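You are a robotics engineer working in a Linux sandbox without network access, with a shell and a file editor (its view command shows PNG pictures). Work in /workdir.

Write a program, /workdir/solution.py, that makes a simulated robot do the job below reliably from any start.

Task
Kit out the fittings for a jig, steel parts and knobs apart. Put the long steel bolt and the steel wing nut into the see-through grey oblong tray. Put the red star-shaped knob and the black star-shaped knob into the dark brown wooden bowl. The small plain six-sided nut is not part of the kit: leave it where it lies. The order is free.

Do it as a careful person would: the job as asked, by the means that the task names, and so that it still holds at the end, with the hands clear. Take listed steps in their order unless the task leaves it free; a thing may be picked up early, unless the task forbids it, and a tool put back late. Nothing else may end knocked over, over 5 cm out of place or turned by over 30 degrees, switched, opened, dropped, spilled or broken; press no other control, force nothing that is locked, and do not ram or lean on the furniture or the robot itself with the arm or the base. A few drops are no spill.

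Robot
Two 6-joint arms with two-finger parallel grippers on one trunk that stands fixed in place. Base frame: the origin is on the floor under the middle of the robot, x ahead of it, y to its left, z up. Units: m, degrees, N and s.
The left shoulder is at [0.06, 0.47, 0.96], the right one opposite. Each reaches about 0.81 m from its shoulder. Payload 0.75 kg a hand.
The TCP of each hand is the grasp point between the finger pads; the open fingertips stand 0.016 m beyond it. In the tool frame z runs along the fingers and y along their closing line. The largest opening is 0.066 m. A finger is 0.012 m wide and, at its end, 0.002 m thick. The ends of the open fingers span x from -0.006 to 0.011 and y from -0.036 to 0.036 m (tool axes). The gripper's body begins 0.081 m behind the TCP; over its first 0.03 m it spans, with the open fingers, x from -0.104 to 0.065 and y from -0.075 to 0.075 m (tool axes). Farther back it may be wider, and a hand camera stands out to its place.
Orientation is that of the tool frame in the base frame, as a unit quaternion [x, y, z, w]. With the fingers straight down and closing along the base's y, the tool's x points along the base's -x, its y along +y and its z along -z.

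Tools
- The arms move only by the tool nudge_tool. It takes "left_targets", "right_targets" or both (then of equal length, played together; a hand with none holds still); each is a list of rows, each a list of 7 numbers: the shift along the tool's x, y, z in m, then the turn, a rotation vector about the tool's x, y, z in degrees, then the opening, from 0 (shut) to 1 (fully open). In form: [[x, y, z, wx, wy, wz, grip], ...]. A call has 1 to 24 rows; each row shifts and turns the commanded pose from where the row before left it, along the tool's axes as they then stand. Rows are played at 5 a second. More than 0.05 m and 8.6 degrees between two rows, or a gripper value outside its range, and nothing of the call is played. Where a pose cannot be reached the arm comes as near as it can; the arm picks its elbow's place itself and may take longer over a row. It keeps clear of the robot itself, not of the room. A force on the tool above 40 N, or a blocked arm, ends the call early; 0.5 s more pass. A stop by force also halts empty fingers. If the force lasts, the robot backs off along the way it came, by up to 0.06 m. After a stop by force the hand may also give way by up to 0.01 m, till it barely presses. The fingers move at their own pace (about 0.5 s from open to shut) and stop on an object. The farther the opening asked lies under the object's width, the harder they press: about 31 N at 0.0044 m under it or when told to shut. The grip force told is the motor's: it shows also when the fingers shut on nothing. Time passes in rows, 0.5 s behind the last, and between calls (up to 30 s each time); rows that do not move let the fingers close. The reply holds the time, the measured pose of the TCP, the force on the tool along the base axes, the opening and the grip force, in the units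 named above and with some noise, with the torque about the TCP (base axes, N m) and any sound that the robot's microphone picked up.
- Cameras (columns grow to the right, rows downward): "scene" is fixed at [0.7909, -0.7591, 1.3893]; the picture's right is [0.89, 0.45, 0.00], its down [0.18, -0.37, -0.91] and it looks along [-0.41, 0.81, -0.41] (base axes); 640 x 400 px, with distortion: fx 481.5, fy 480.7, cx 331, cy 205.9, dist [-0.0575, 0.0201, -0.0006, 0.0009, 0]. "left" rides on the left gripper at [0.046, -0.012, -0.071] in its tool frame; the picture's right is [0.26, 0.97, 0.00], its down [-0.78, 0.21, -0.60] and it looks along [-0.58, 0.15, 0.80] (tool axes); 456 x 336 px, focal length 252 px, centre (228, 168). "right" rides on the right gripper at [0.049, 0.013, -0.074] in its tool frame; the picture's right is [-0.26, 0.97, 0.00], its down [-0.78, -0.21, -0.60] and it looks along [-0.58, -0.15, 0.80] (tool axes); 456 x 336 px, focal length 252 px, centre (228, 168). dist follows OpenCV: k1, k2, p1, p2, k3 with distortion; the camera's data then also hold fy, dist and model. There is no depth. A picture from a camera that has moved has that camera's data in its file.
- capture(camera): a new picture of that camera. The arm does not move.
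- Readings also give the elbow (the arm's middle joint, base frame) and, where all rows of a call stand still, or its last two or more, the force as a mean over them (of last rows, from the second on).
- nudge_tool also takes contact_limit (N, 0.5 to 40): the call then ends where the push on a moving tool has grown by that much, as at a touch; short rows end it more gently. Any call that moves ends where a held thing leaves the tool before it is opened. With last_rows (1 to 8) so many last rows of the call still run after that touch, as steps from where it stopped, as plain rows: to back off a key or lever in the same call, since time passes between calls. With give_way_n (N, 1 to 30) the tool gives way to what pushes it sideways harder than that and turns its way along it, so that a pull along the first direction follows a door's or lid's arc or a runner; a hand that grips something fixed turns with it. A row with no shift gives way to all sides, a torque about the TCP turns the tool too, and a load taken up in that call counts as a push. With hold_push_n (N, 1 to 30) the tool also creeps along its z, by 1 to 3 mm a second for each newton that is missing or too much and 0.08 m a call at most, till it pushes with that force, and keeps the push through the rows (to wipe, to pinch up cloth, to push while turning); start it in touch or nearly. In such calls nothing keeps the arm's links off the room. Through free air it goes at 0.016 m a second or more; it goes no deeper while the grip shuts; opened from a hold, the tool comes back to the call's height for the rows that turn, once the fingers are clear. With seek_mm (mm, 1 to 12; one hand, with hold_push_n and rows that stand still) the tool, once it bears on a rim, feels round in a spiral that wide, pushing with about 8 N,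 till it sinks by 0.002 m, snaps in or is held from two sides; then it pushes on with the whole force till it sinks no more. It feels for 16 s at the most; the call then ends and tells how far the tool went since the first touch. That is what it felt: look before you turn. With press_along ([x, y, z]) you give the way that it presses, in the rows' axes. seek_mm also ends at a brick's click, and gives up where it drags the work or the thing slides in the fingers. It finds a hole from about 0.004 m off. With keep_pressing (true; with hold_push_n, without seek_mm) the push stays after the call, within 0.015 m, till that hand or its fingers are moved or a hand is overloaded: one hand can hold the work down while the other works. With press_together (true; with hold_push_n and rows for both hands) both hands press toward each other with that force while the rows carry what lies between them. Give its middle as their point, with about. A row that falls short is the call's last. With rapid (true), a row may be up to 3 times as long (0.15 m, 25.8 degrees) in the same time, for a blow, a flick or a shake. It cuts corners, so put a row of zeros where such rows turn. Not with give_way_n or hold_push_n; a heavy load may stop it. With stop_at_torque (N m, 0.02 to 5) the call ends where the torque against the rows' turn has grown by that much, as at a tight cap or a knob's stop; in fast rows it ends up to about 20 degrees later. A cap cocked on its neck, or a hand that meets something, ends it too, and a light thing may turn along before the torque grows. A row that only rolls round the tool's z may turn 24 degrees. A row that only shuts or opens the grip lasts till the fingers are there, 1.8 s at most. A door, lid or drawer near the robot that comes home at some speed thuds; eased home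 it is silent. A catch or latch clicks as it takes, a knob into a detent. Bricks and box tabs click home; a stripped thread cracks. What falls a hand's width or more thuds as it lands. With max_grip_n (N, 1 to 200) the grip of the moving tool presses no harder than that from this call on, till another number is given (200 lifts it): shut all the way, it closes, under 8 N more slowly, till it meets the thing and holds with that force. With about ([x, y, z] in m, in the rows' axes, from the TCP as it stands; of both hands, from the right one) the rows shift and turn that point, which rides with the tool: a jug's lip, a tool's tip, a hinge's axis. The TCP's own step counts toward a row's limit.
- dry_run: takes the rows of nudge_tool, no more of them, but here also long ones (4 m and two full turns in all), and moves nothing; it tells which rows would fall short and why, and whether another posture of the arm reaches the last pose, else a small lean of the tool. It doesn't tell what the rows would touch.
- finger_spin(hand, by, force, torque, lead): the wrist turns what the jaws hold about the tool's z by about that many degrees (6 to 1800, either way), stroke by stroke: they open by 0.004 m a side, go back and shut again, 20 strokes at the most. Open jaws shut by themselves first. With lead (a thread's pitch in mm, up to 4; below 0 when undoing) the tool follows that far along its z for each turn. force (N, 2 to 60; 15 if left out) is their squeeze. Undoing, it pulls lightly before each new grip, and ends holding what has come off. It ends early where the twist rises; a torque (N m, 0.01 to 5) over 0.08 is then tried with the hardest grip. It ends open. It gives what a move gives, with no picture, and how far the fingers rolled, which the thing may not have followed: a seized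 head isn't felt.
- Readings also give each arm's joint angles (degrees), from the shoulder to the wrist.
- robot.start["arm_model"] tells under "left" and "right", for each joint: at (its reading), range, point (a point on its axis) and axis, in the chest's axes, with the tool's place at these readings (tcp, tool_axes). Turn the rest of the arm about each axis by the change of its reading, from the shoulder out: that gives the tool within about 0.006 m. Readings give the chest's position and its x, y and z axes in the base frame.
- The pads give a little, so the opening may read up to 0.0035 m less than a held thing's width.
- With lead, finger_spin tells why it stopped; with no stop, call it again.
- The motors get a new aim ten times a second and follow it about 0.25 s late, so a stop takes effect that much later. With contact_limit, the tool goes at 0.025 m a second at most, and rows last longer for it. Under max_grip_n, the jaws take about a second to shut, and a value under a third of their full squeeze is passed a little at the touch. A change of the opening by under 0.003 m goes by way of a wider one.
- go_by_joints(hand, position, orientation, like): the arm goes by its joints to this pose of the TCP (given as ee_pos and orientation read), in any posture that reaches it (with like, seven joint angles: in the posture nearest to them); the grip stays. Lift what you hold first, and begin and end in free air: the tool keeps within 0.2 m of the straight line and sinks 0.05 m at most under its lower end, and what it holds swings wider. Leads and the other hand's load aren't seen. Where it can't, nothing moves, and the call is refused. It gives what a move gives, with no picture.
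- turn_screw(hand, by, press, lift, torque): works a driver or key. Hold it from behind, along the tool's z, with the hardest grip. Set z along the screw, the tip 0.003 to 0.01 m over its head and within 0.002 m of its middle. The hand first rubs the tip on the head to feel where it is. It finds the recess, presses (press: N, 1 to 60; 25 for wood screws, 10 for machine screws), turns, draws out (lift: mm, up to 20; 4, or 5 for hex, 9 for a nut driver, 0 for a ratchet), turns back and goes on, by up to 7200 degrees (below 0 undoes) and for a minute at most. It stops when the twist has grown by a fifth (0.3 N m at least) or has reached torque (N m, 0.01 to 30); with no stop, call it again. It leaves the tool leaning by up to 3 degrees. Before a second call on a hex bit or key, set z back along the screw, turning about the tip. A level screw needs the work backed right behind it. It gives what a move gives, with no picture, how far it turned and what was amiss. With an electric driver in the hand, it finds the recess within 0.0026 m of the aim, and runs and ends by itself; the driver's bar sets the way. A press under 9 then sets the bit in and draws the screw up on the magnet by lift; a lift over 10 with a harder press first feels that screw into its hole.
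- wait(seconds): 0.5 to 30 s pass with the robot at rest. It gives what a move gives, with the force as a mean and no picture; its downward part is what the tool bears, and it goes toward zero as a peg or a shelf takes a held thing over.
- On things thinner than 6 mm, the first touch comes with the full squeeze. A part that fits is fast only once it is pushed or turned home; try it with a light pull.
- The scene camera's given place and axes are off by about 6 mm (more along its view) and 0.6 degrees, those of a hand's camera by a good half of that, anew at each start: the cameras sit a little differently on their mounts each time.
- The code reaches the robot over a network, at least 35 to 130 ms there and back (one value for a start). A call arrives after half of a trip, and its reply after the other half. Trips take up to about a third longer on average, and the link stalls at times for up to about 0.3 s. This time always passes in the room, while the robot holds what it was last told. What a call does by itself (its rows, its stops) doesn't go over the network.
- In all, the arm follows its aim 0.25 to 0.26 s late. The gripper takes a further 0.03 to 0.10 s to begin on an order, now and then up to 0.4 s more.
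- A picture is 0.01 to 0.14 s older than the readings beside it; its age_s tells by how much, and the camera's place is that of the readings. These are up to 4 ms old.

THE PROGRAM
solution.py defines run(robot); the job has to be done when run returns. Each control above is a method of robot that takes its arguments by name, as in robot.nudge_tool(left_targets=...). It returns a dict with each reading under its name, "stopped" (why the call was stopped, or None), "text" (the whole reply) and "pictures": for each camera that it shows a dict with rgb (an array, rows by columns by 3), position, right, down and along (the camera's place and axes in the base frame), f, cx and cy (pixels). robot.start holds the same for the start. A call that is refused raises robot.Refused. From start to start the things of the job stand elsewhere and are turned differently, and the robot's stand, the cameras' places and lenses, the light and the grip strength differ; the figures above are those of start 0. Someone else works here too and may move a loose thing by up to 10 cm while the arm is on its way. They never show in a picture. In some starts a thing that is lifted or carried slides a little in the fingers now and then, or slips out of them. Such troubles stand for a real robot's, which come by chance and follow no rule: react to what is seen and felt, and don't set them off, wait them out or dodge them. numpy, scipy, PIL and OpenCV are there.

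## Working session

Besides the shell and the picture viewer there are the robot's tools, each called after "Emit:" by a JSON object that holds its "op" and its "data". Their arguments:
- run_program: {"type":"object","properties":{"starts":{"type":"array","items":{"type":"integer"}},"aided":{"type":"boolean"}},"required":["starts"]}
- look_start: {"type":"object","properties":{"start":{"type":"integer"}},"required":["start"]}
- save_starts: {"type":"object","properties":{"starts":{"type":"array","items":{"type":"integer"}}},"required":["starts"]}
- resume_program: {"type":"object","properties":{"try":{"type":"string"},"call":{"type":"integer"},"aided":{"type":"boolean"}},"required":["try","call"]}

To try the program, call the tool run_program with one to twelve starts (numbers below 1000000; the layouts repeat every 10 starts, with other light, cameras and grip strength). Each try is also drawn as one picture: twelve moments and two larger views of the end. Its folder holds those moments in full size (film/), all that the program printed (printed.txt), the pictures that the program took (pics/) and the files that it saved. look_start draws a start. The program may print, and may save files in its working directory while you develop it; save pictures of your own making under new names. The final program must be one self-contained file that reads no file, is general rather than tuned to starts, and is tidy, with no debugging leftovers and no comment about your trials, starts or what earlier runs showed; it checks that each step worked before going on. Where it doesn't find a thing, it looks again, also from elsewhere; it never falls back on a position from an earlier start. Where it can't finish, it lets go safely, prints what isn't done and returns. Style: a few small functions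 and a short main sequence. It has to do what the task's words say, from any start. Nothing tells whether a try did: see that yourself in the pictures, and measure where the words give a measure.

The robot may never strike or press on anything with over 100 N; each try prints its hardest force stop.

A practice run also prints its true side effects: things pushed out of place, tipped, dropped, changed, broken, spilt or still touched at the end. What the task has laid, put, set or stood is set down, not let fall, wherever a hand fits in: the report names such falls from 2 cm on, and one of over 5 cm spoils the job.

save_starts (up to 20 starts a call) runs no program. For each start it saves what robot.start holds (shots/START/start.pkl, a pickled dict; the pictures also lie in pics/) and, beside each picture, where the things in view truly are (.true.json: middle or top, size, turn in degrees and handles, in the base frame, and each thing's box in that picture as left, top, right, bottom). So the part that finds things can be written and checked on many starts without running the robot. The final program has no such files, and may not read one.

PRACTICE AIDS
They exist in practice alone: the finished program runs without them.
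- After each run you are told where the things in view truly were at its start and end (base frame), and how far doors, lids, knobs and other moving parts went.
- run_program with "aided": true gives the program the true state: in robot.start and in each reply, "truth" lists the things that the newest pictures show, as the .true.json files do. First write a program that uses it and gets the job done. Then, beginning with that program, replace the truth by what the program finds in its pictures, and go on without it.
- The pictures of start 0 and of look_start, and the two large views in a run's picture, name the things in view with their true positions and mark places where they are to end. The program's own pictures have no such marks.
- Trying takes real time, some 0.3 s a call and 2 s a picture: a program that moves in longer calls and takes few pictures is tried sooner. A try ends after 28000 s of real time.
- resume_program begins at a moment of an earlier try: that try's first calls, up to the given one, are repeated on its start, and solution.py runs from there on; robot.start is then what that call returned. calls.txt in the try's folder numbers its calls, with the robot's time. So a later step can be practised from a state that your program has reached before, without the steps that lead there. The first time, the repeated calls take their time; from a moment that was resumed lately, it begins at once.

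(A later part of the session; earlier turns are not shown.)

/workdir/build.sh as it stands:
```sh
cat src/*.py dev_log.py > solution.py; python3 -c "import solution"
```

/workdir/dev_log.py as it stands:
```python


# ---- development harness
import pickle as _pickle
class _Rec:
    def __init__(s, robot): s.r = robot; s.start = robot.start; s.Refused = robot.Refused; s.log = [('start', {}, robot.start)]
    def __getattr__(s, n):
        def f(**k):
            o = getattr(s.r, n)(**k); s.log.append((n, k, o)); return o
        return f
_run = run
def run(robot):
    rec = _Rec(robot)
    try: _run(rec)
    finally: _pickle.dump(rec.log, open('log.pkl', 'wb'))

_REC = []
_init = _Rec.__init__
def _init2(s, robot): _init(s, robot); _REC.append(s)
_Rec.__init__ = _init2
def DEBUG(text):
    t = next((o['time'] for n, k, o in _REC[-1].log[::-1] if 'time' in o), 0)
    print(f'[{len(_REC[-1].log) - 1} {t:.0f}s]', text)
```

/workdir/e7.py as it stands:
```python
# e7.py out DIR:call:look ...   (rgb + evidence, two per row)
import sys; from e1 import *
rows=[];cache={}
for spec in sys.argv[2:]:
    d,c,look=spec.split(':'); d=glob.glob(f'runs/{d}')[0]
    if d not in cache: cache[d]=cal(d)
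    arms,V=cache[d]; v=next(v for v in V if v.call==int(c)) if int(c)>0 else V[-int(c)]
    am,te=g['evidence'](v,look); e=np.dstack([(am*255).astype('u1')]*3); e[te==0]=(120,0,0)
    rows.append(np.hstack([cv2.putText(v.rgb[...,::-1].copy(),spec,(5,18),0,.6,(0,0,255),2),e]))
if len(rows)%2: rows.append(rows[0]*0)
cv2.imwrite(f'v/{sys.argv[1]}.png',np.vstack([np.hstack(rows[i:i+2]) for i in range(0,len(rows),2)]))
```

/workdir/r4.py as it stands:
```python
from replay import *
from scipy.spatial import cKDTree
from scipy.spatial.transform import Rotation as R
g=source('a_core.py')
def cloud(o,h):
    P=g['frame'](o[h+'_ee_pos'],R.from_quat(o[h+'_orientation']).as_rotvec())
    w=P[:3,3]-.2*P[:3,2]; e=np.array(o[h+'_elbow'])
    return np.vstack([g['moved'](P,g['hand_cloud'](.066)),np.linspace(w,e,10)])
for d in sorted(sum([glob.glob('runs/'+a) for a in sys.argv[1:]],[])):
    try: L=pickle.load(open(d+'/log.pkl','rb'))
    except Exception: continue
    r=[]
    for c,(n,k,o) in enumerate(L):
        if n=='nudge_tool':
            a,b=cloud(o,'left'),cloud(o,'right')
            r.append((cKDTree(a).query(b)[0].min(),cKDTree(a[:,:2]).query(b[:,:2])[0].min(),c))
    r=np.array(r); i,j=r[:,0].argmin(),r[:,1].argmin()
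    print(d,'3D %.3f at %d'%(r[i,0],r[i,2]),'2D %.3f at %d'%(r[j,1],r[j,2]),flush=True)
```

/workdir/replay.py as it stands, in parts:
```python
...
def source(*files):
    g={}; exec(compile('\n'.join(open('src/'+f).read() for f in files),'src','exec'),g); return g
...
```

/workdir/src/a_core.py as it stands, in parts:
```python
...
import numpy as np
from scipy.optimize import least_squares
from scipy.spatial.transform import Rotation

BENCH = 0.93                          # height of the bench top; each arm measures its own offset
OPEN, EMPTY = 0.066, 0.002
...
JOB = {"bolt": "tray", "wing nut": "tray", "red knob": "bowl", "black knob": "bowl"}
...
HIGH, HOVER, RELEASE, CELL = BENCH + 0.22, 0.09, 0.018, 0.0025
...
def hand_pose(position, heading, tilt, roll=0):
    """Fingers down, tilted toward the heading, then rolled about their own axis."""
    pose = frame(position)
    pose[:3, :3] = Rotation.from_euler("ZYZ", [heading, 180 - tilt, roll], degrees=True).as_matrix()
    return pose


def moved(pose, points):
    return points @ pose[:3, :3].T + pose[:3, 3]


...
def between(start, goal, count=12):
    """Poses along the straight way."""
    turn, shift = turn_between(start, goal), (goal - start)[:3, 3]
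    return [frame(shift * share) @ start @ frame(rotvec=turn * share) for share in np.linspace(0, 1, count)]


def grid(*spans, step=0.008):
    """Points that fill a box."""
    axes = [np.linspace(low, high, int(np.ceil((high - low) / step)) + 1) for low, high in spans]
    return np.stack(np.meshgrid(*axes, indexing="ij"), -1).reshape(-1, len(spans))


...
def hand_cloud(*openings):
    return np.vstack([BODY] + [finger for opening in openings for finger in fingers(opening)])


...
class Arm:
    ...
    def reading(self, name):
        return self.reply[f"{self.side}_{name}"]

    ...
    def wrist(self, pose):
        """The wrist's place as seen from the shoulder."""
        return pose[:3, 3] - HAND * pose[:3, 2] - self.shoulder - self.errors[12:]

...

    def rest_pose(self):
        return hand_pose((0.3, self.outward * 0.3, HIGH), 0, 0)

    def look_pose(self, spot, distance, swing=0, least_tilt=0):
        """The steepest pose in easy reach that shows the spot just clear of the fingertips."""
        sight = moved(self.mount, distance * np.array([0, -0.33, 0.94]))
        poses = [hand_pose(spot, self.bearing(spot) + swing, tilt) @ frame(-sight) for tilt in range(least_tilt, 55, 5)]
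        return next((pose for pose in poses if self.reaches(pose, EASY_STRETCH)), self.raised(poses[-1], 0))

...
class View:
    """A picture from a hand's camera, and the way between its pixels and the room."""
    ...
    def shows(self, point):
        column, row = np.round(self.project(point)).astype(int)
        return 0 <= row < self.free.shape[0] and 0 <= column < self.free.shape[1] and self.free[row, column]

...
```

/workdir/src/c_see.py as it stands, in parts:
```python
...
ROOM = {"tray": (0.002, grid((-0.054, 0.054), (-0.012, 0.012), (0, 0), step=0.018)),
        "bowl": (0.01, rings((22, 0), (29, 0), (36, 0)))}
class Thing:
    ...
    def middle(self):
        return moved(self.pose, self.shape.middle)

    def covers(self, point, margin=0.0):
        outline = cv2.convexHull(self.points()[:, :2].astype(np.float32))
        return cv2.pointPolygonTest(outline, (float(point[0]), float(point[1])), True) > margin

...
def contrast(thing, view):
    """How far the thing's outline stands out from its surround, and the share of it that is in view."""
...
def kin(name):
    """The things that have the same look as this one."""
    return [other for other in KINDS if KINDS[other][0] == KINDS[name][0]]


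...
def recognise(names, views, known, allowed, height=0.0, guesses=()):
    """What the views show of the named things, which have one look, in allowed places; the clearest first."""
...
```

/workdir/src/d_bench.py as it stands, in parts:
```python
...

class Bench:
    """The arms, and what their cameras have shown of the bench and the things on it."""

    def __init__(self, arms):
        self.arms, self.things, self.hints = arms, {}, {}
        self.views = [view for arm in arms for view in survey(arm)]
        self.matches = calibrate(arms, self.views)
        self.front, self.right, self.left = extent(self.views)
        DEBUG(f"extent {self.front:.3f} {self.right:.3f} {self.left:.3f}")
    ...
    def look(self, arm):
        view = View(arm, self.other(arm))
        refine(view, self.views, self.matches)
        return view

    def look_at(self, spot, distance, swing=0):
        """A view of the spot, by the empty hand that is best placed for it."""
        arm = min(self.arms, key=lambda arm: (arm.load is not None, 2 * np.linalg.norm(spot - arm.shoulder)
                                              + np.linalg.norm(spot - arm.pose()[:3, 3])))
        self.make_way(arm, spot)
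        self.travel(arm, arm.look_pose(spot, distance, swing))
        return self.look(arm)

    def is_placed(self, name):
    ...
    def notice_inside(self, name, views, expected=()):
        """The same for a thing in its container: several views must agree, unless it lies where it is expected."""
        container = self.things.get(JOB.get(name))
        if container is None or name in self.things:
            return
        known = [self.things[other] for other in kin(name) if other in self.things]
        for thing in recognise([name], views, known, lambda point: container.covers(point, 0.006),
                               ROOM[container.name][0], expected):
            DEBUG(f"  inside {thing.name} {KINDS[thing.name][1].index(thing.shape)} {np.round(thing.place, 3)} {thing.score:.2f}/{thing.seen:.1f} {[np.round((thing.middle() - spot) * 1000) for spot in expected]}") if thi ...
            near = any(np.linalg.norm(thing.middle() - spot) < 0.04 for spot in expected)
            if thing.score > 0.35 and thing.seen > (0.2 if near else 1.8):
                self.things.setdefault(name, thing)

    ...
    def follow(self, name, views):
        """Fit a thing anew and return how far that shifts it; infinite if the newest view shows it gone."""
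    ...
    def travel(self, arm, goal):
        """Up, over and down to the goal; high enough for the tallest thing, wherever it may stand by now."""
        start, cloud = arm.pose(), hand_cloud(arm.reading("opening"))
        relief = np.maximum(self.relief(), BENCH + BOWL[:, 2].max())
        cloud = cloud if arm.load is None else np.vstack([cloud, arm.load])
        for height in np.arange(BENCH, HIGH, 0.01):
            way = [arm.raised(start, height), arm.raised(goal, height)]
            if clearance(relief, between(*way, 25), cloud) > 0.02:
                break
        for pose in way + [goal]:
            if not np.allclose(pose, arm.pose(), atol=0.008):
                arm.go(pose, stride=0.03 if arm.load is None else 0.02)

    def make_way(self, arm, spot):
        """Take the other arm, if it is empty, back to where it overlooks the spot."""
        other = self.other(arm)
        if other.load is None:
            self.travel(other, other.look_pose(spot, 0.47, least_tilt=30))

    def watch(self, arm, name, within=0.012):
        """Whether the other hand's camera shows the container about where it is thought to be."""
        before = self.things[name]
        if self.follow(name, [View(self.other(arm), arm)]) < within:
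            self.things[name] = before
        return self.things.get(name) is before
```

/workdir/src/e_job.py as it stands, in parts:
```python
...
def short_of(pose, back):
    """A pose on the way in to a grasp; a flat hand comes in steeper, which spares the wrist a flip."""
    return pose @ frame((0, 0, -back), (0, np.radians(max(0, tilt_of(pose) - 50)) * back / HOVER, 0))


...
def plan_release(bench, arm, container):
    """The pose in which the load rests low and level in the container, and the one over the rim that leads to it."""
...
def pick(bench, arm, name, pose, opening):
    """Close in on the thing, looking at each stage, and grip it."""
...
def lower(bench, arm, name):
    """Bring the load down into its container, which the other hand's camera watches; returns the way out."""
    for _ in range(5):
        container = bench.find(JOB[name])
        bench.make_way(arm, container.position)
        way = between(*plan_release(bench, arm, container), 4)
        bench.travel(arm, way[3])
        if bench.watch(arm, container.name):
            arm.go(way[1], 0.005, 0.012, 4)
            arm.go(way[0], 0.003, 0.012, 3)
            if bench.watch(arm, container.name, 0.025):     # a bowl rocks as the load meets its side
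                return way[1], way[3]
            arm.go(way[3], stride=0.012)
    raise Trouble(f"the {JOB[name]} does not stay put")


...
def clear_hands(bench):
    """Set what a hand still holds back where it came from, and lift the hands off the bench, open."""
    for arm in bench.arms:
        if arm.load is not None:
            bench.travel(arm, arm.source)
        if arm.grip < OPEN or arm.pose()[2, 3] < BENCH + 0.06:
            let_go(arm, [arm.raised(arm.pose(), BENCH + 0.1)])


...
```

```bash
cd /workdir; grep -h "stopped" runs/0{06,07,08,09,10,11}*/printed.txt runs/012_start{38,39,40,43,44,45,47}/printed.txt | cut -c1-260 | head; grep "inside \(wing\|bolt\)" runs/012_start45/printed.txt
```

```text
[72 130s]    go right err [0.5 0.6 2.5] turn 0.1 D 0.590 F [-30.3, -17.3, -6.0] open 0.0116 stopped in row 2 (right hand): the force on the tool passed its limit at 40 N (the readings are from after the stop); the commanded pose is now the measured one
[72 128s]    go right err [0.5 0.2 0.3] turn 0.1 D 0.592 F [-19.9, -14.8, -9.9] open 0.0131 stopped in row 2 (right hand): the force on the tool passed its limit at 40 N (the readings are from after the stop); the commanded pose is now the measured one
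[101 173s]    go right err [ 4.2  2.  15.7] turn 2.5 D 0.540 F [3.0, 2.2, 3.8] open 0.0088 stopped in row 3 (right hand): the force on the tool passed its limit at 41 N (the readings are from after the stop); the commanded pose is now the measured one
[65 112s]   inside bolt 0 [ 0.47  -0.094  0.387  0.002] 0.59/1.0 [array([-11.,  -5.,   2.])]
[65 112s]   inside bolt 0 [ 0.545 -0.078  1.346  0.002] 0.52/1.0 [array([62., 13.,  2.])]
[95 155s]   inside wing nut 0 [ 0.538 -0.085  0.673  0.002] 0.51/1.0 [array([2., 2., 2.])]
[95 155s]   inside wing nut 0 [ 0.567 -0.087  1.619  0.002] 0.42/1.0 [array([31.,  1.,  2.])]
[164 300s]   inside bolt 0 [ 0.469 -0.094  0.373  0.002] 0.57/1.0 [array([-1., -0.,  0.])]
[164 300s]   inside bolt 0 [ 0.557 -0.068  1.346  0.002] 0.44/1.0 [array([84., 28.,  0.])]
[167 315s]   inside wing nut 0 [ 0.573 -0.085  1.62   0.002] 0.63/1.0 [array([35.,  1.,  0.])]
[167 315s]   inside wing nut 0 [ 0.537 -0.085  0.674  0.002] 0.60/1.0 [array([-1.,  0.,  0.])]
```

```bash
cd /workdir; python3 e7.py a 012_start45:167:steel 012_start45:65:steel 012_start46:66:steel 012_start45:164:steel
```

```text
(no output)
```

View /workdir/v/a.png

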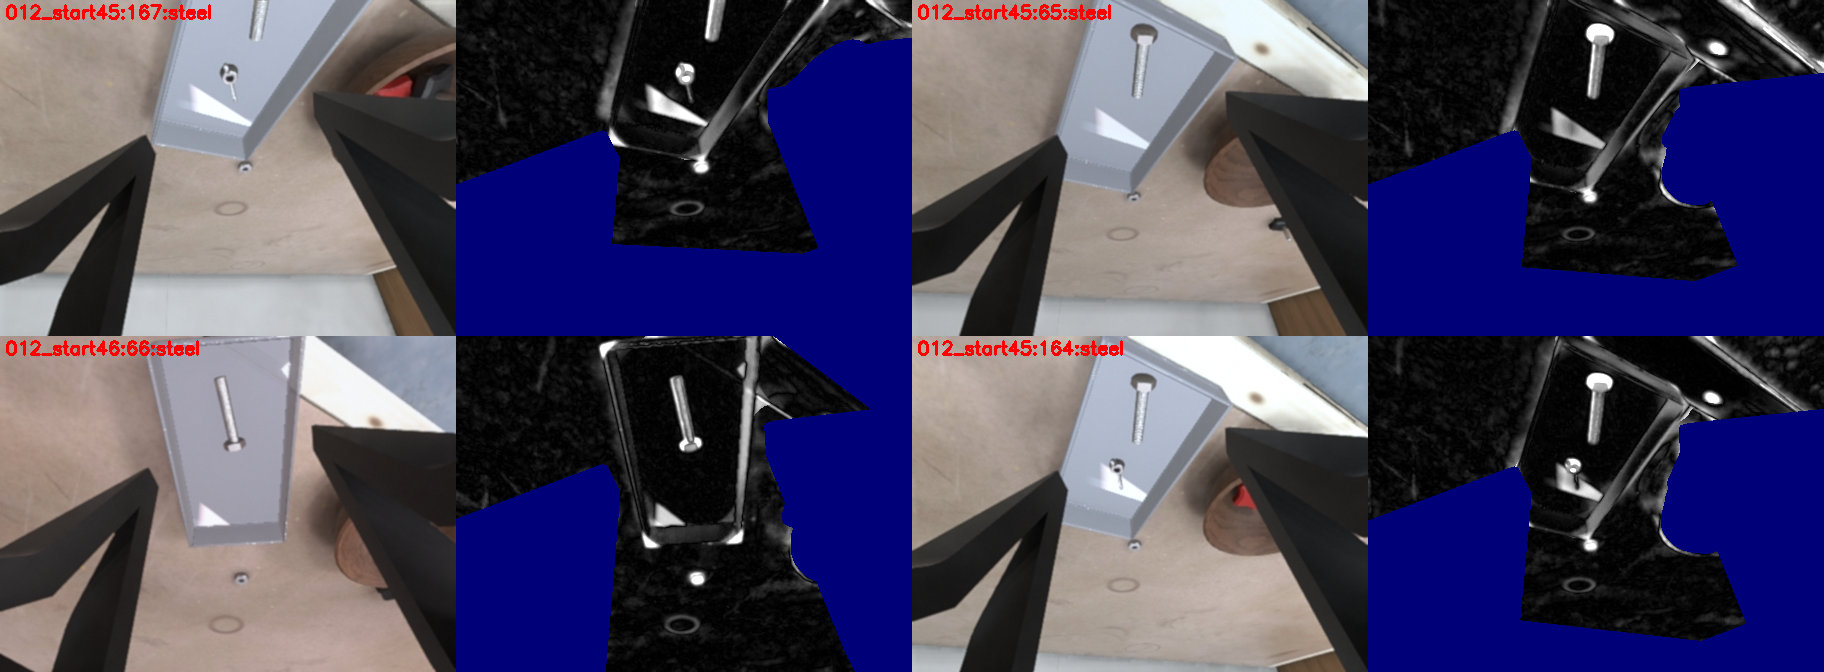

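```bash
cd /workdir; cp -r src src_bak12; python3 - <<'E'
s=open('src/a_core.py').read()
s=s.replace('''from scipy.optimize import least_squares
''','''from scipy.optimize import least_squares
from scipy.spatial import KDTree
''')
s=s.replace('''    def rest_pose(self):
        return hand_pose((0.3, self.outward * 0.3, HIGH), 0, 0)
''','''    def footprint(self, poses):
        """What the hand and the arm behind it cover in these poses, as seen from above."""
        arms = [np.linspace(self.shoulder, self.shoulder + self.wrist(pose), 20) + [0, side, 0]
                for pose in poses for side in (-0.04, 0.04)]
        return np.vstack(arms + [moved(pose, hand_cloud(OPEN)) for pose in poses])[:, :2]

    def rest_pose(self):
        return hand_pose((0.3, self.outward * 0.34, HIGH), 0, 0)
''')
open('src/a_core.py','w').write(s)

s=open('src/d_bench.py').read()
s=s.replace('''class Bench:''','''def gap(points, others):
    return KDTree(points).query(others)[0].min()


class Bench:''')
s=s.replace('''        self.make_way(arm, spot)
        self.travel(arm, arm.look_pose(spot, distance, swing))
        return self.look(arm)
''','''        pose = arm.look_pose(spot, distance, swing)
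        self.make_way(arm, [pose], spot)
        self.travel(arm, pose)
        return self.look(arm)
''')
a=s.index('    def make_way'); b=s.index('    def watch')
s=s[:a]+'''    def make_way(self, arm, poses, spot):
        """Take the other arm clear of the way through these poses: to overlook the spot if it can, else to rest."""
        other, taken = self.other(arm), arm.footprint(between(arm.pose(), poses[0]) + poses)
        places = [other.look_pose(spot, distance, least_tilt=30) for distance in (0.47, 0.55)]
        for place in places if other.load is None else [other.pose()]:
            passing = other.footprint(between(other.pose(), place))
            if gap(taken, other.footprint([place])) > 0.04 and gap(arm.footprint([arm.pose()]), passing) > 0.025:
                return self.travel(other, place)
        self.travel(other, other.rest_pose())

    def watch(self, arm, name, within=0.012):
        """Whether the container is about where it is thought to be, for all that the other hand's camera shows."""
        before, view = self.things[name], View(self.other(arm), arm)
        if contrast(before, view)[1] < 0.2 or self.follow(name, [view]) < within:
            self.things[name] = before
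        return self.things.get(name) is before
'''
s=s.replace('''        known = [self.things[other] for other in kin(name) if other in self.things]
        for thing in recognise([name], views, known, lambda point: container.covers(point, 0.006),
                               ROOM[container.name][0], expected):
''','''        known = [self.things[other] for other in kin(name) if other in self.things]
        found = recognise([name], views, known, lambda point: container.covers(point, 0.006),
                          ROOM[container.name][0], expected)
        misses = [min((np.linalg.norm(thing.middle() - spot) for spot in expected), default=1) for thing in found]
        for miss, thing in sorted(zip(misses, found), key=lambda pair: pair[0]):
''')
s=s.replace('''            near = any(np.linalg.norm(thing.middle() - spot) < 0.04 for spot in expected)
            if thing.score > 0.35 and thing.seen > (0.2 if near else 1.8):''','''            if thing.score > 0.35 and thing.seen > (0.2 if miss < 0.04 else 1.8):''')
s=s.replace('''                return self.travel(other, place)
        self.travel(other, other.rest_pose())''','''                DEBUG(f"  way {other.side} {np.round(place[:3, 3], 2)} gap {gap(taken, other.footprint([place])):.3f}")
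                return self.travel(other, place)
        DEBUG(f"  way {other.side} rest gap {gap(taken, other.footprint([other.rest_pose()])):.3f}")
        self.travel(other, other.rest_pose())''')
open('src/d_bench.py','w').write(s)

s=open('src/e_job.py').read()
s=s.replace('''        bench.make_way(arm, container.position)
        way = between(*plan_release(bench, arm, container), 4)
''','''        way = between(*plan_release(bench, arm, container), 4)
        bench.make_way(arm, way[::-1], container.position)
''')
s=s.replace('''    bench.make_way(arm, container.position)
    pick(''','''    bench.make_way(arm, [short_of(pose, HOVER), pose], container.position)
    pick(''')
s=s.replace('''            bench.travel(arm, arm.source)
''','''            bench.make_way(arm, [arm.source], arm.source[:3, 3])
            bench.travel(arm, arm.source)
''')
open('src/e_job.py','w').write(s)
E
diff -r src src_bak12 | head -100; cat dev_drop.py
```

```text
diff -r src/a_core.py src_bak12/a_core.py
8d7
< from scipy.spatial import KDTree
178,183d176
<     def footprint(self, poses):
<         """What the hand and the arm behind it cover in these poses, as seen from above."""
<         arms = [np.linspace(self.shoulder, self.shoulder + self.wrist(pose), 20) + [0, side, 0]
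<                 for pose in poses for side in (-0.04, 0.04)]
<         return np.vstack(arms + [moved(pose, hand_cloud(OPEN)) for pose in poses])[:, :2]
< 
185c178
<         return hand_pose((0.3, self.outward * 0.34, HIGH), 0, 0)
---
>         return hand_pose((0.3, self.outward * 0.3, HIGH), 0, 0)
diff -r src/d_bench.py src_bak12/d_bench.py
15,18d14
< def gap(points, others):
<     return KDTree(points).query(others)[0].min()
< 
< 
44,46c40,41
<         pose = arm.look_pose(spot, distance, swing)
<         self.make_way(arm, [pose], spot)
<         self.travel(arm, pose)
---
>         self.make_way(arm, spot)
>         self.travel(arm, arm.look_pose(spot, distance, swing))
82,85c77,78
<         found = recognise([name], views, known, lambda point: container.covers(point, 0.006),
<                           ROOM[container.name][0], expected)
<         misses = [min((np.linalg.norm(thing.middle() - spot) for spot in expected), default=1) for thing in found]
<         for miss, thing in sorted(zip(misses, found), key=lambda pair: pair[0]):
---
>         for thing in recognise([name], views, known, lambda point: container.covers(point, 0.006),
>                                ROOM[container.name][0], expected):
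87c80,81
<             if thing.score > 0.35 and thing.seen > (0.2 if miss < 0.04 else 1.8):
---
>             near = any(np.linalg.norm(thing.middle() - spot) < 0.04 for spot in expected)
>             if thing.score > 0.35 and thing.seen > (0.2 if near else 1.8):
144,154c138,142
<     def make_way(self, arm, poses, spot):
<         """Take the other arm clear of the way through these poses: to overlook the spot if it can, else to rest."""
<         other, taken = self.other(arm), arm.footprint(between(arm.pose(), poses[0]) + poses)
<         places = [other.look_pose(spot, distance, least_tilt=30) for distance in (0.47, 0.55)]
<         for place in places if other.load is None else [other.pose()]:
<             passing = other.footprint(between(other.pose(), place))
<             if gap(taken, other.footprint([place])) > 0.04 and gap(arm.footprint([arm.pose()]), passing) > 0.025:
<                 DEBUG(f"  way {other.side} {np.round(place[:3, 3], 2)} gap {gap(taken, other.footprint([place])):.3f}")
<                 return self.travel(other, place)
<         DEBUG(f"  way {other.side} rest gap {gap(taken, other.footprint([other.rest_pose()])):.3f}")
<         self.travel(other, other.rest_pose())
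---
>     def make_way(self, arm, spot):
>         """Take the other arm, if it is empty, back to where it overlooks the spot."""
>         other = self.other(arm)
>         if other.load is None:
>             self.travel(other, other.look_pose(spot, 0.47, least_tilt=30))
157,159c145,147
<         """Whether the container is about where it is thought to be, for all that the other hand's camera shows."""
<         before, view = self.things[name], View(self.other(arm), arm)
<         if contrast(before, view)[1] < 0.2 or self.follow(name, [view]) < within:
---
>         """Whether the other hand's camera shows the container about where it is thought to be."""
>         before = self.things[name]
>         if self.follow(name, [View(self.other(arm), arm)]) < within:
diff -r src/e_job.py src_bak12/e_job.py
99a100
>         bench.make_way(arm, container.position)
101d101
<         bench.make_way(arm, way[::-1], container.position)
125c125
<     bench.make_way(arm, [short_of(pose, HOVER), pose], container.position)
---
>     bench.make_way(arm, container.position)
152d151
<             bench.make_way(arm, [arm.source], arm.source[:3, 3])

# ---- development: drop each thing once while it is carried
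_get = _Rec.__getattr__
_D = {'n': 0, 'grips': 0, 'held': False, 'rng': None}
def _dropping(s, n):
    f = _get(s, n)
    if n != 'nudge_tool': return f
    def g(**k):
        key = next(iter(k)); rows = k[key]; side = key[:-8]
        last = next(o for _, _, o in s.log[::-1] if 'left_opening' in o)
        if _D['rng'] is None: _D['rng'] = np.random.default_rng(int(abs(s.start['left_ee_pos'][0] * 1e4 + s.start['right_ee_pos'][1] * 1e4)) + SEED)
        moving = np.abs(np.array(rows)[:, :6]).max() > 0
        if rows[0][6] == 0 and not moving:
            _D['grips'] += 1; _D['n'] = 0
            _D['drop'] = not _D.get('dropped'); _D['dropped'] = False; _D['when'] = _D['rng'].choice([1, 2, 2]); _D['share'] = _D['rng'].uniform(.3, .9)
        if rows[0][6] == 0 and moving and len(rows) > 4 and last[side + '_opening'] > 0.003:
            _D['n'] += 1
            if _D['drop'] and _D['n'] == _D['when']:
                _D['drop'] = False; _D['dropped'] = True
                cut = max(1, int(len(rows) * _D['share']))
                rr = rows[:cut] + [[0] * 6 + [0.6]] * 3 + [[0] * 6 + [0]] * 4
                o = f(**{key: rr[:24]})
                DEBUG(f"DROPPED at {o[side + '_ee_pos']} {o['stopped']} {o.get('sound')}")
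                if o['stopped']: o = f(**{key: [[0] * 6 + [0.6]] * 3 + [[0] * 6 + [0]] * 4})
                return o
        return f(**k)
    return g
_Rec.__getattr__ = _dropping
SEED = 0
```

```bash
cd /workdir; ls -la runs/012_start46/log.pkl runs/012_start45/log.pkl; python3 - <<'E'
s=open('src/d_bench.py').read()
s=s.replace('''        for place in places if other.load is None else [other.pose()]:
            passing = other.footprint(between(other.pose(), place))
            if gap(taken, other.footprint([place])) > 0.04 and gap(arm.footprint([arm.pose()]), passing) > 0.025:
''','''        for place in places if other.load is None else [other.pose()]:
            passing = other.footprint(between(other.pose(), place))
            if gap(taken, other.footprint([place])) > 0.04 and gap(arm.footprint([arm.pose()]), passing) > 0.025:
''')
s=s.replace('''        start, cloud = arm.pose(), hand_cloud(arm.reading("opening"))
''','''        start, cloud = arm.pose(), hand_cloud(arm.reading("opening"))
        if np.allclose(goal, start, atol=0.008):
            return
''')
open('src/d_bench.py','w').write(s)
s=open('dev_log.py').read()
s=s.replace("    finally: _pickle","    finally:\n        import resource; print('peak MB', resource.getrusage(resource.RUSAGE_SELF).ru_maxrss // 1024, 'cpu', resource.getrusage(resource.RUSAGE_SELF).ru_utime)\n        _pickle")
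open('dev_log.py','w').write(s)
E
cat > dev_search.py <<'E'

# ---- development: make the searches go all over the bench once, with empty hands and with a load
_notice, _inside, _lower = Bench.notice, Bench.notice_inside, lower
_B = {'blind': 0, 'done': False}
def _n(self, name, views):
    if _B['blind'] > 0: _B['blind'] -= 1; return
    _notice(self, name, views)
Bench.notice = _n
def _l(bench, arm, name):
    if not _B['done']:
        _B['done'] = True
        box = bench.things[JOB[name]]
        way = between(*plan_release(bench, arm, box), 4)
        bench.make_way(arm, way[::-1], box.position); bench.travel(arm, way[3])
        for spot in grid((0.45, 0.7), (-0.3, 0.3), (BENCH, BENCH), step=0.26)[[1, 5, 2, 6, 0]]:
            for swing in (35, -35): bench.look_at(spot, 0.4, swing)
    return _lower(bench, arm, name)
lower = _l
_kit = kit
def _k(bench, name):
    if name == 'wing nut' and _B['done'] is True:
        _B['done'] = 2
        for spot in np.random.default_rng(int(bench.left * 1e4)).permutation(grid((0.45, 0.7), (-0.3, 0.3), (BENCH, BENCH), step=0.26)):
            for swing in (0, 35, -35): bench.look_at(spot, 0.3, swing)
    _kit(bench, name)
kit = _k
E
cat src/*.py dev_log.py dev_search.py > solution.py; python3 -c "import ast;ast.parse(open('solution.py').read())"; python3 -c "
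from replay import *
g=source('a_core.py');print(g['grid']((0.45, 0.7), (-0.3, 0.3), (.93,.93), step=0.26), len(g['hand_cloud'](.066)))"
```

```text
-rw-r--r-- 1 agent agent  25900859 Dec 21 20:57 runs/012_start45/log.pkl
-rw-r--r-- 1 agent agent 111905183 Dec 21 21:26 runs/012_start46/log.pkl
[[ 0.45 -0.3   0.93]
 [ 0.45 -0.1   0.93]
 [ 0.45  0.1   0.93]
 [ 0.45  0.3   0.93]
 [ 0.7  -0.3   0.93]
 [ 0.7  -0.1   0.93]
 [ 0.7   0.1   0.93]
 [ 0.7   0.3   0.93]] 919
```

Emit:
{"op": "run_program", "data": {"starts": [46,32,41]}}

```text
start 46: the program ran to its end; ended at 629 s after 332 calls; force stops 0; side effects: none; picture: runs/013_start46/film.png
truly, at the start (base frame, m): bolt middle [0.369, -0.3, 0.939], turned -121.0 degrees; clear parts tray middle [0.404, -0.151, 0.948], turned -58.0 degrees; wing nut middle [0.566, -0.245, 0.94], turned -49.0 degrees; star knob middle [0.375, 0.218, 0.95], turned -40.0 degrees; turned walnut bowl middle [0.379, 0.03, 0.957], turned -180.0 degrees; star knob middle [0.479, 0.15, 0.95], turned 14.0 degrees; nut middle [0.559, -0.05, 0.934], turned -180.0 degrees
truly, at the end (base frame, m): bolt middle [0.372, -0.17, 0.942], turned -138.0 degrees; clear parts tray middle [0.404, -0.151, 0.948], turned -58.0 degrees; wing nut middle [0.431, -0.133, 0.943], turned 40.0 degrees; star knob middle [0.39, 0.027, 0.956], turned -61.0 degrees; turned walnut bowl middle [0.379, 0.03, 0.957], turned -180.0 degrees; star knob middle [0.373, 0.053, 0.968], turned 4.0 degrees; nut middle [0.559, -0.05, 0.934], turned -180.0 degrees
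truly, parts that move: end chest top drawer slides from 0 (shut) to 420 (open) mm: 0 at the start, 0 to 0 on the way, 0 at the end
 589s]    go left err [-1.4 -0.5 -0.4] turn 0.1 D 0.558 F [6.4, -18.1, 14.6] open 0.0659 
[314 591s]    go right err [ 2.3  4.8 -8.4] turn 1.1 D 0.531 F [-15.3, -14.4, -12.0] open 0.0661 
[315 592s]    go right err [ 1.7 -0.5  0.5] turn 0.3 D 0.531 F [15.4, 15.9, 6.5] open 0.0661 
[316 592s]   follow tray [-0.6  0.   1.4  0. ] 0.94/0.9
[316 592s]   inside bolt 0 [ 3.810e-01 -1.640e-01  3.902e+00  2.000e-03] 0.55/1.0 [array([0., 1., 0.])]
[316 592s]   way left [0.28 0.08 1.22] gap 0.131
[317 598s]    go left err [ 0.1  2.7 -2.3] turn 0.3 D 0.555 F [5.3, -14.6, 10.9] open 0.0659 
[318 599s]    go right err [0.6 0.5 2.5] turn 0.6 D 0.585 F [-22.6, -21.0, -16.6] open 0.0661 
[319 599s]   follow tray [ 0.6  0.  -0.7  0. ] 0.94/0.4
[319 599s]   inside wing nut 0 [ 0.435 -0.131  0.697  0.002] 0.47/1.0 [array([0., 0., 0.])]
[319 599s]   way right [ 0.23 -0.17  1.23] gap 0.141
[320 606s]    go right err [-6.9  3.5 10.4] turn 1.2 D 0.504 F [5.0, 9.6, 10.0] open 0.0661 
[321 607s]    go right err [-1.7  0.1  0.1] turn 0.2 D 0.504 F [3.8, 12.1, 14.9] open 0.0661 
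[322 609s]    go left err [-2.2 -2.2 -1.5] turn 1.3 D 0.568 F [-15.6, 21.3, -12.6] open 0.0659 
[323 610s]    go left err [ 1.7 -2.3 -3.7] turn 0.3 D 0.568 F [16.9, -25.4, 11.2] open 0.0659 
[324 610s]   follow bowl [-0.5 -0.5  0.   0. ] 0.83/0.9
[324 610s]   inside red knob 1 [0.388 0.032 2.243 0.01 ] 0.65/1.0 [array([-1., -1., 14.])]
[324 610s]   inside red knob 0 [0.381 0.007 0.    0.01 ] 0.62/0.4 [array([ -7., -27.,   0.])]
[324 610s]   way right [ 0.22 -0.16  1.23] gap 0.137
[325 616s]    go right err [ 1.4  1.8 -3.3] turn 0.5 D 0.508 F [-4.6, -11.0, -13.1] open 0.0661 
[326 617s]    go left err [-1.9  0.3  1.4] turn 0.6 D 0.581 F [-18.1, 22.8, -15.6] open 0.0659 
[327 618s]    go left err [-0.3 -0.1  0.8] turn 0.5 D 0.581 F [-13.3, 18.6, -11.6] open 0.0659 
[328 618s]   follow bowl [0.9 0.5 0.  0. ] 0.84/1.0
[328 618s]   inside black knob 0 [0.379 0.05  0.    0.01 ] 0.89/1.0 [array([-1.,  2.,  0.])]
[329 624s]    go right err [ 3.8 -7.1 12.1] turn 2.0 D 0.478 F [1.2, 1.6, 6.4] open 0.0661 
[330 625s]    go right err [ 2.   1.  -0.5] turn 0.3 D 0.478 F [2.1, -1.1, 8.8] open 0.0661 
[331 628s]    go left err [ 1.4 -0.5 11.9] turn 0.6 D 0.474 F [11.5, -8.6, 9.0] open 0.0659 
[332 629s]    go left err [ 1.4 -1.4 -0.8] turn 0.3 D 0.474 F [11.5, -8.0, 11.8] open 0.0659 
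The bolt is in the tray.
The wing nut is in the tray.
The red knob is in the bowl.
The black knob is in the bowl.
peak MB 702 cpu 201.193767

start 32: the program ran to its end; ended at 603 s after 343 calls; force stops 0; side effects: none; picture: runs/013_start32/film.png
truly, at the start (base frame, m): bolt middle [0.69, -0.302, 0.939], turned -125.0 degrees; clear parts tray middle [0.507, -0.135, 0.947], turned 134.0 degrees; wing nut middle [0.762, -0.178, 0.94], turned 154.0 degrees; star knob middle [0.557, 0.244, 0.95], turned -26.0 degrees; turned walnut bowl middle [0.695, 0.103, 0.957], turned -14.0 degrees; star knob middle [0.793, 0.255, 0.95], turned 40.0 degrees
truly, at the end (base frame, m): bolt middle [0.538, -0.121, 0.942], turned -165.0 degrees; clear parts tray middle [0.506, -0.136, 0.947], turned 134.0 degrees; wing nut middle [0.492, -0.146, 0.943], turned -139.0 degrees; star knob middle [0.696, 0.107, 0.956], turned -22.0 degrees; turned walnut bowl middle [0.695, 0.103, 0.957], turned -14.0 degrees; star knob middle [0.671, 0.097, 0.97], turned 8.0 degrees
truly, parts that move: end chest top drawer slides from 0 (shut) to 420 (open) mm: 0 at the start, 0 to 0 on the way, 0 at the end; end chest second drawer slides from 0 (shut) to 420 (open) mm: 0 at the start, 0 to 0 on the way, 0 at the end
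    go right err [-2.2  0.6 -4.3] turn 1.1 D 0.574 F [-22.4, -16.4, -12.3] open 0.0661 
[324 566s]    go right err [ 0.1 -0.3 -0.4] turn 0.4 D 0.574 F [-22.0, -17.0, -13.3] open 0.0661 
[325 566s]   follow tray [-0.6 -1.3 -1.4  0. ] 0.95/0.3
[325 566s]   inside bolt 0 [ 5.470e-01 -1.320e-01  3.403e+00  2.000e-03] 0.46/1.0 [array([-0., -0.,  0.])]
[325 566s]   way left [0.31 0.06 1.2 ] gap 0.168
[326 570s]    go left err [-1.8 -1.7  1.7] turn 0.4 D 0.544 F [9.7, -13.3, 9.3] open 0.0661 
[327 571s]    go right err [-0.1  2.1  1. ] turn 0.6 D 0.583 F [-23.0, -18.5, -14.8] open 0.0661 
[328 572s]    go right err [-0.4  1.6 -0.7] turn 0.2 D 0.583 F [20.4, 16.7, 10.9] open 0.0661 
[329 572s]   follow tray [ 1.9  0.  -0.4  0. ] 0.96/0.9
[329 572s]   inside wing nut 0 [ 0.495 -0.157  0.7    0.002] 0.43/1.0 [array([1., 0., 0.])]
[329 572s]   way right [ 0.45 -0.09  1.18] gap 0.083
[330 576s]    go right err [ 0.1  1.9 -3.8] turn 1.5 D 0.558 F [17.2, 18.0, 13.9] open 0.0661 
[331 578s]    go right err [-0.6 -0.4  1. ] turn 0.5 D 0.558 F [-15.2, -15.7, -15.4] open 0.0661 
[332 581s]    go left err [11.4 -4.7 -6.9] turn 1.9 D 0.563 F [-21.4, 12.3, -7.3] open 0.0661 
[333 582s]    go left err [2.2 0.5 0.1] turn 0.7 D 0.563 F [23.1, -12.7, 5.9] open 0.0661 
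[334 583s]    go left err [-0.6 -0.4  1.5] turn 0.3 D 0.563 F [-0.8, 1.8, -8.2] open 0.0661 
[335 583s]   follow bowl [ 0.5 -1.8  0.   0. ] 0.82/1.0
[335 583s]   inside red knob 0 [0.714 0.112 0.    0.01 ] 0.80/0.4 [array([22., 16.,  0.])]
[335 583s]   way right [ 0.45 -0.1   1.18] gap 0.170
[336 587s]    go right err [ 2.2 -1.   2.1] turn 0.5 D 0.549 F [15.2, 17.8, 14.3] open 0.0661 
[337 588s]    go left err [-1.1  0.1  3.3] turn 0.2 D 0.571 F [-20.6, 14.5, -7.6] open 0.0661 
[338 588s]   follow bowl [ 0.9 -0.5  0.   0. ] 0.82/1.0
[338 588s]   inside black knob 0 [0.692 0.077 0.    0.01 ] 0.86/0.8 [array([-0., -1.,  0.])]
[339 597s]    go right err [-9.5 -1.5  7.3] turn 1.0 D 0.475 F [9.0, 6.4, 7.1] open 0.0661 
[340 598s]    go right err [ 2.3  1.5 -5.6] turn 1.0 D 0.475 F [-4.9, -2.1, -0.6] open 0.0661 
[341 599s]    go right err [-1.1 -2.1  3.6] turn 0.5 D 0.475 F [0.0, 0.4, -10.4] open 0.0661 
[342 602s]    go left err [3.3 0.2 4.5] turn 3.5 D 0.480 F [9.3, -5.5, 7.0] open 0.0661 
[343 603s]    go left err [ 0.4  0.8 -0.8] turn 0.3 D 0.480 F [11.0, -4.6, 9.6] open 0.0661 
The bolt is in the tray.
The wing nut is in the tray.
The red knob is in the bowl.
The black knob is in the bowl.
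peak MB 648 cpu 171.108824

start 41: the program ran to its end; ended at 570 s after 324 calls; force stops 0; side effects: none; picture: runs/013_start41/film.png
truly, at the start (base frame, m): bolt middle [0.56, -0.307, 0.939], turned 88.0 degrees; clear parts tray middle [0.456, -0.003, 0.947], turned -98.0 degrees; wing nut middle [0.61, -0.059, 0.94], turned 32.0 degrees; star knob middle [0.462, 0.32, 0.95], turned -86.0 degrees; turned walnut bowl middle [0.448, 0.198, 0.957], turned -85.0 degrees; star knob middle [0.633, 0.318, 0.95], turned 127.0 degrees
truly, at the end (base frame, m): bolt middle [0.424, 0.007, 0.94], turned 69.0 degrees; clear parts tray middle [0.457, -0.004, 0.947], turned -98.0 degrees; star knob middle [0.454, 0.192, 0.956], turned -80.0 degrees; turned walnut bowl middle [0.448, 0.198, 0.957], turned -85.0 degrees; star knob middle [0.427, 0.216, 0.969], turned 107.0 degrees; end chest top drawer middle [0.514, -0.48, 0.785], slid to 0.0 (shut 0.0, open 0.42)
truly, parts that move: end chest top drawer slides from 0 (shut) to 420 (open) mm: 0 at the start, 0 to 0 on the way, 0 at the end; end chest second drawer slides from 0 (shut) to 420 (open) mm: 0 at the start, 0 to 0 on the way, 0 at the end; end chest third drawer slides from 0 (shut) to 420 (open) mm: 0 at the start, 0 to 0 on the way, 0 at the end
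 bowl [-0.9  0.5  0.   0. ] 0.80/0.9
[305 528s]   inside black knob 0 [0.433 0.21  0.    0.01 ] 0.88/1.0 [array([ 5., -2., 10.])]
[305 528s]   way right [ 0.25 -0.19  1.22] gap 0.144
[306 534s]    go right err [ 1.7 -7.2  3. ] turn 1.0 D 0.493 F [4.3, 10.0, 9.4] open 0.0659 
[307 534s]    go right err [ 3.2  2.8 -4.3] turn 0.9 D 0.493 F [-4.4, -7.9, -11.9] open 0.0659 
[308 537s]    go left err [ 0.3 -0.7 -1.8] turn 0.2 D 0.574 F [-14.7, 19.1, -10.0] open 0.0659 
[309 537s]   follow tray [1.3 2.6 0.4 0. ] 0.93/0.9
[309 537s]   inside bolt 0 [ 4.210e-01 -1.000e-03  1.296e+00  2.000e-03] 0.53/1.0 [array([-1., -1.,  0.])]
[309 537s]   way right [ 0.3  -0.17  1.22] gap 0.099
[310 542s]    go right err [ 1.3 -0.3  2.9] turn 0.7 D 0.518 F [-7.8, -8.2, -13.5] open 0.0659 
[311 543s]    go right err [-1.3 -0.6 -3.9] turn 0.9 D 0.518 F [4.0, 2.7, 6.5] open 0.0659 
[312 545s]    go left err [ 1.6 -3.2  1.8] turn 0.5 D 0.585 F [-19.0, 21.1, -11.5] open 0.0659 
[313 545s]   follow tray [-3.9 -0.6 -2.9  0. ] 0.95/0.4
[313 545s]   inside wing nut 0 [0.494 0.004 1.171 0.002] 0.72/1.0 [array([-1., -2.,  0.])]
[313 545s]   way right [ 0.29 -0.04  1.2 ] gap 0.058
[314 551s]    go right err [ 0.1  1.7 -2.7] turn 0.4 D 0.550 F [-7.0, -14.3, -11.6] open 0.0659 
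[315 553s]    go left err [-0.5  3.1  3.3] turn 0.5 D 0.570 F [20.4, -15.3, 10.1] open 0.0659 
[316 553s]   follow bowl [ 0.9 -0.5  0.   0. ] 0.80/0.8
[316 553s]   inside red knob 0 [0.455 0.188 0.    0.01 ] 0.69/1.0 [array([ 1., -2.,  0.])]
[316 553s]   way right [ 0.28 -0.03  1.2 ] gap 0.163
[317 557s]    go right err [-1.  -0.3 -1.3] turn 0.4 D 0.555 F [-6.2, -15.8, -13.9] open 0.0659 
[318 558s]    go left err [ 0.7 -1.   0.8] turn 0.5 D 0.546 F [18.1, -13.4, 9.6] open 0.0659 
[319 560s]    go left err [ 0.5  2.3 -0.4] turn 0.5 D 0.546 F [17.6, -12.5, 7.5] open 0.0659 
[320 560s]   follow bowl [-0.9  0.   0.   0. ] 0.81/0.9
[320 560s]   inside black knob 0 [0.432 0.21  0.    0.01 ] 0.89/1.0 [array([-1.,  0.,  0.])]
[321 566s]    go right err [  4.7 -10.2   8.7] turn 1.4 D 0.474 F [10.2, 6.5, 8.1] open 0.0659 
[322 567s]    go right err [ 1.4 -1.  -0.9] turn 0.5 D 0.474 F [3.2, 0.4, 8.4] open 0.0659 
[323 569s]    go left err [3.6 1.3 4.7] turn 1.6 D 0.477 F [10.2, -6.4, 7.6] open 0.0659 
[324 570s]    go left err [ 0.2 -0.4 -2.9] turn 0.4 D 0.477 F [2.6, 0.1, 7.0] open 0.0659 
The bolt is in the tray.
The wing nut is in the tray.
The red knob is in the bowl.
The black knob is in the bowl.
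peak MB 664 cpu 164.925427
```

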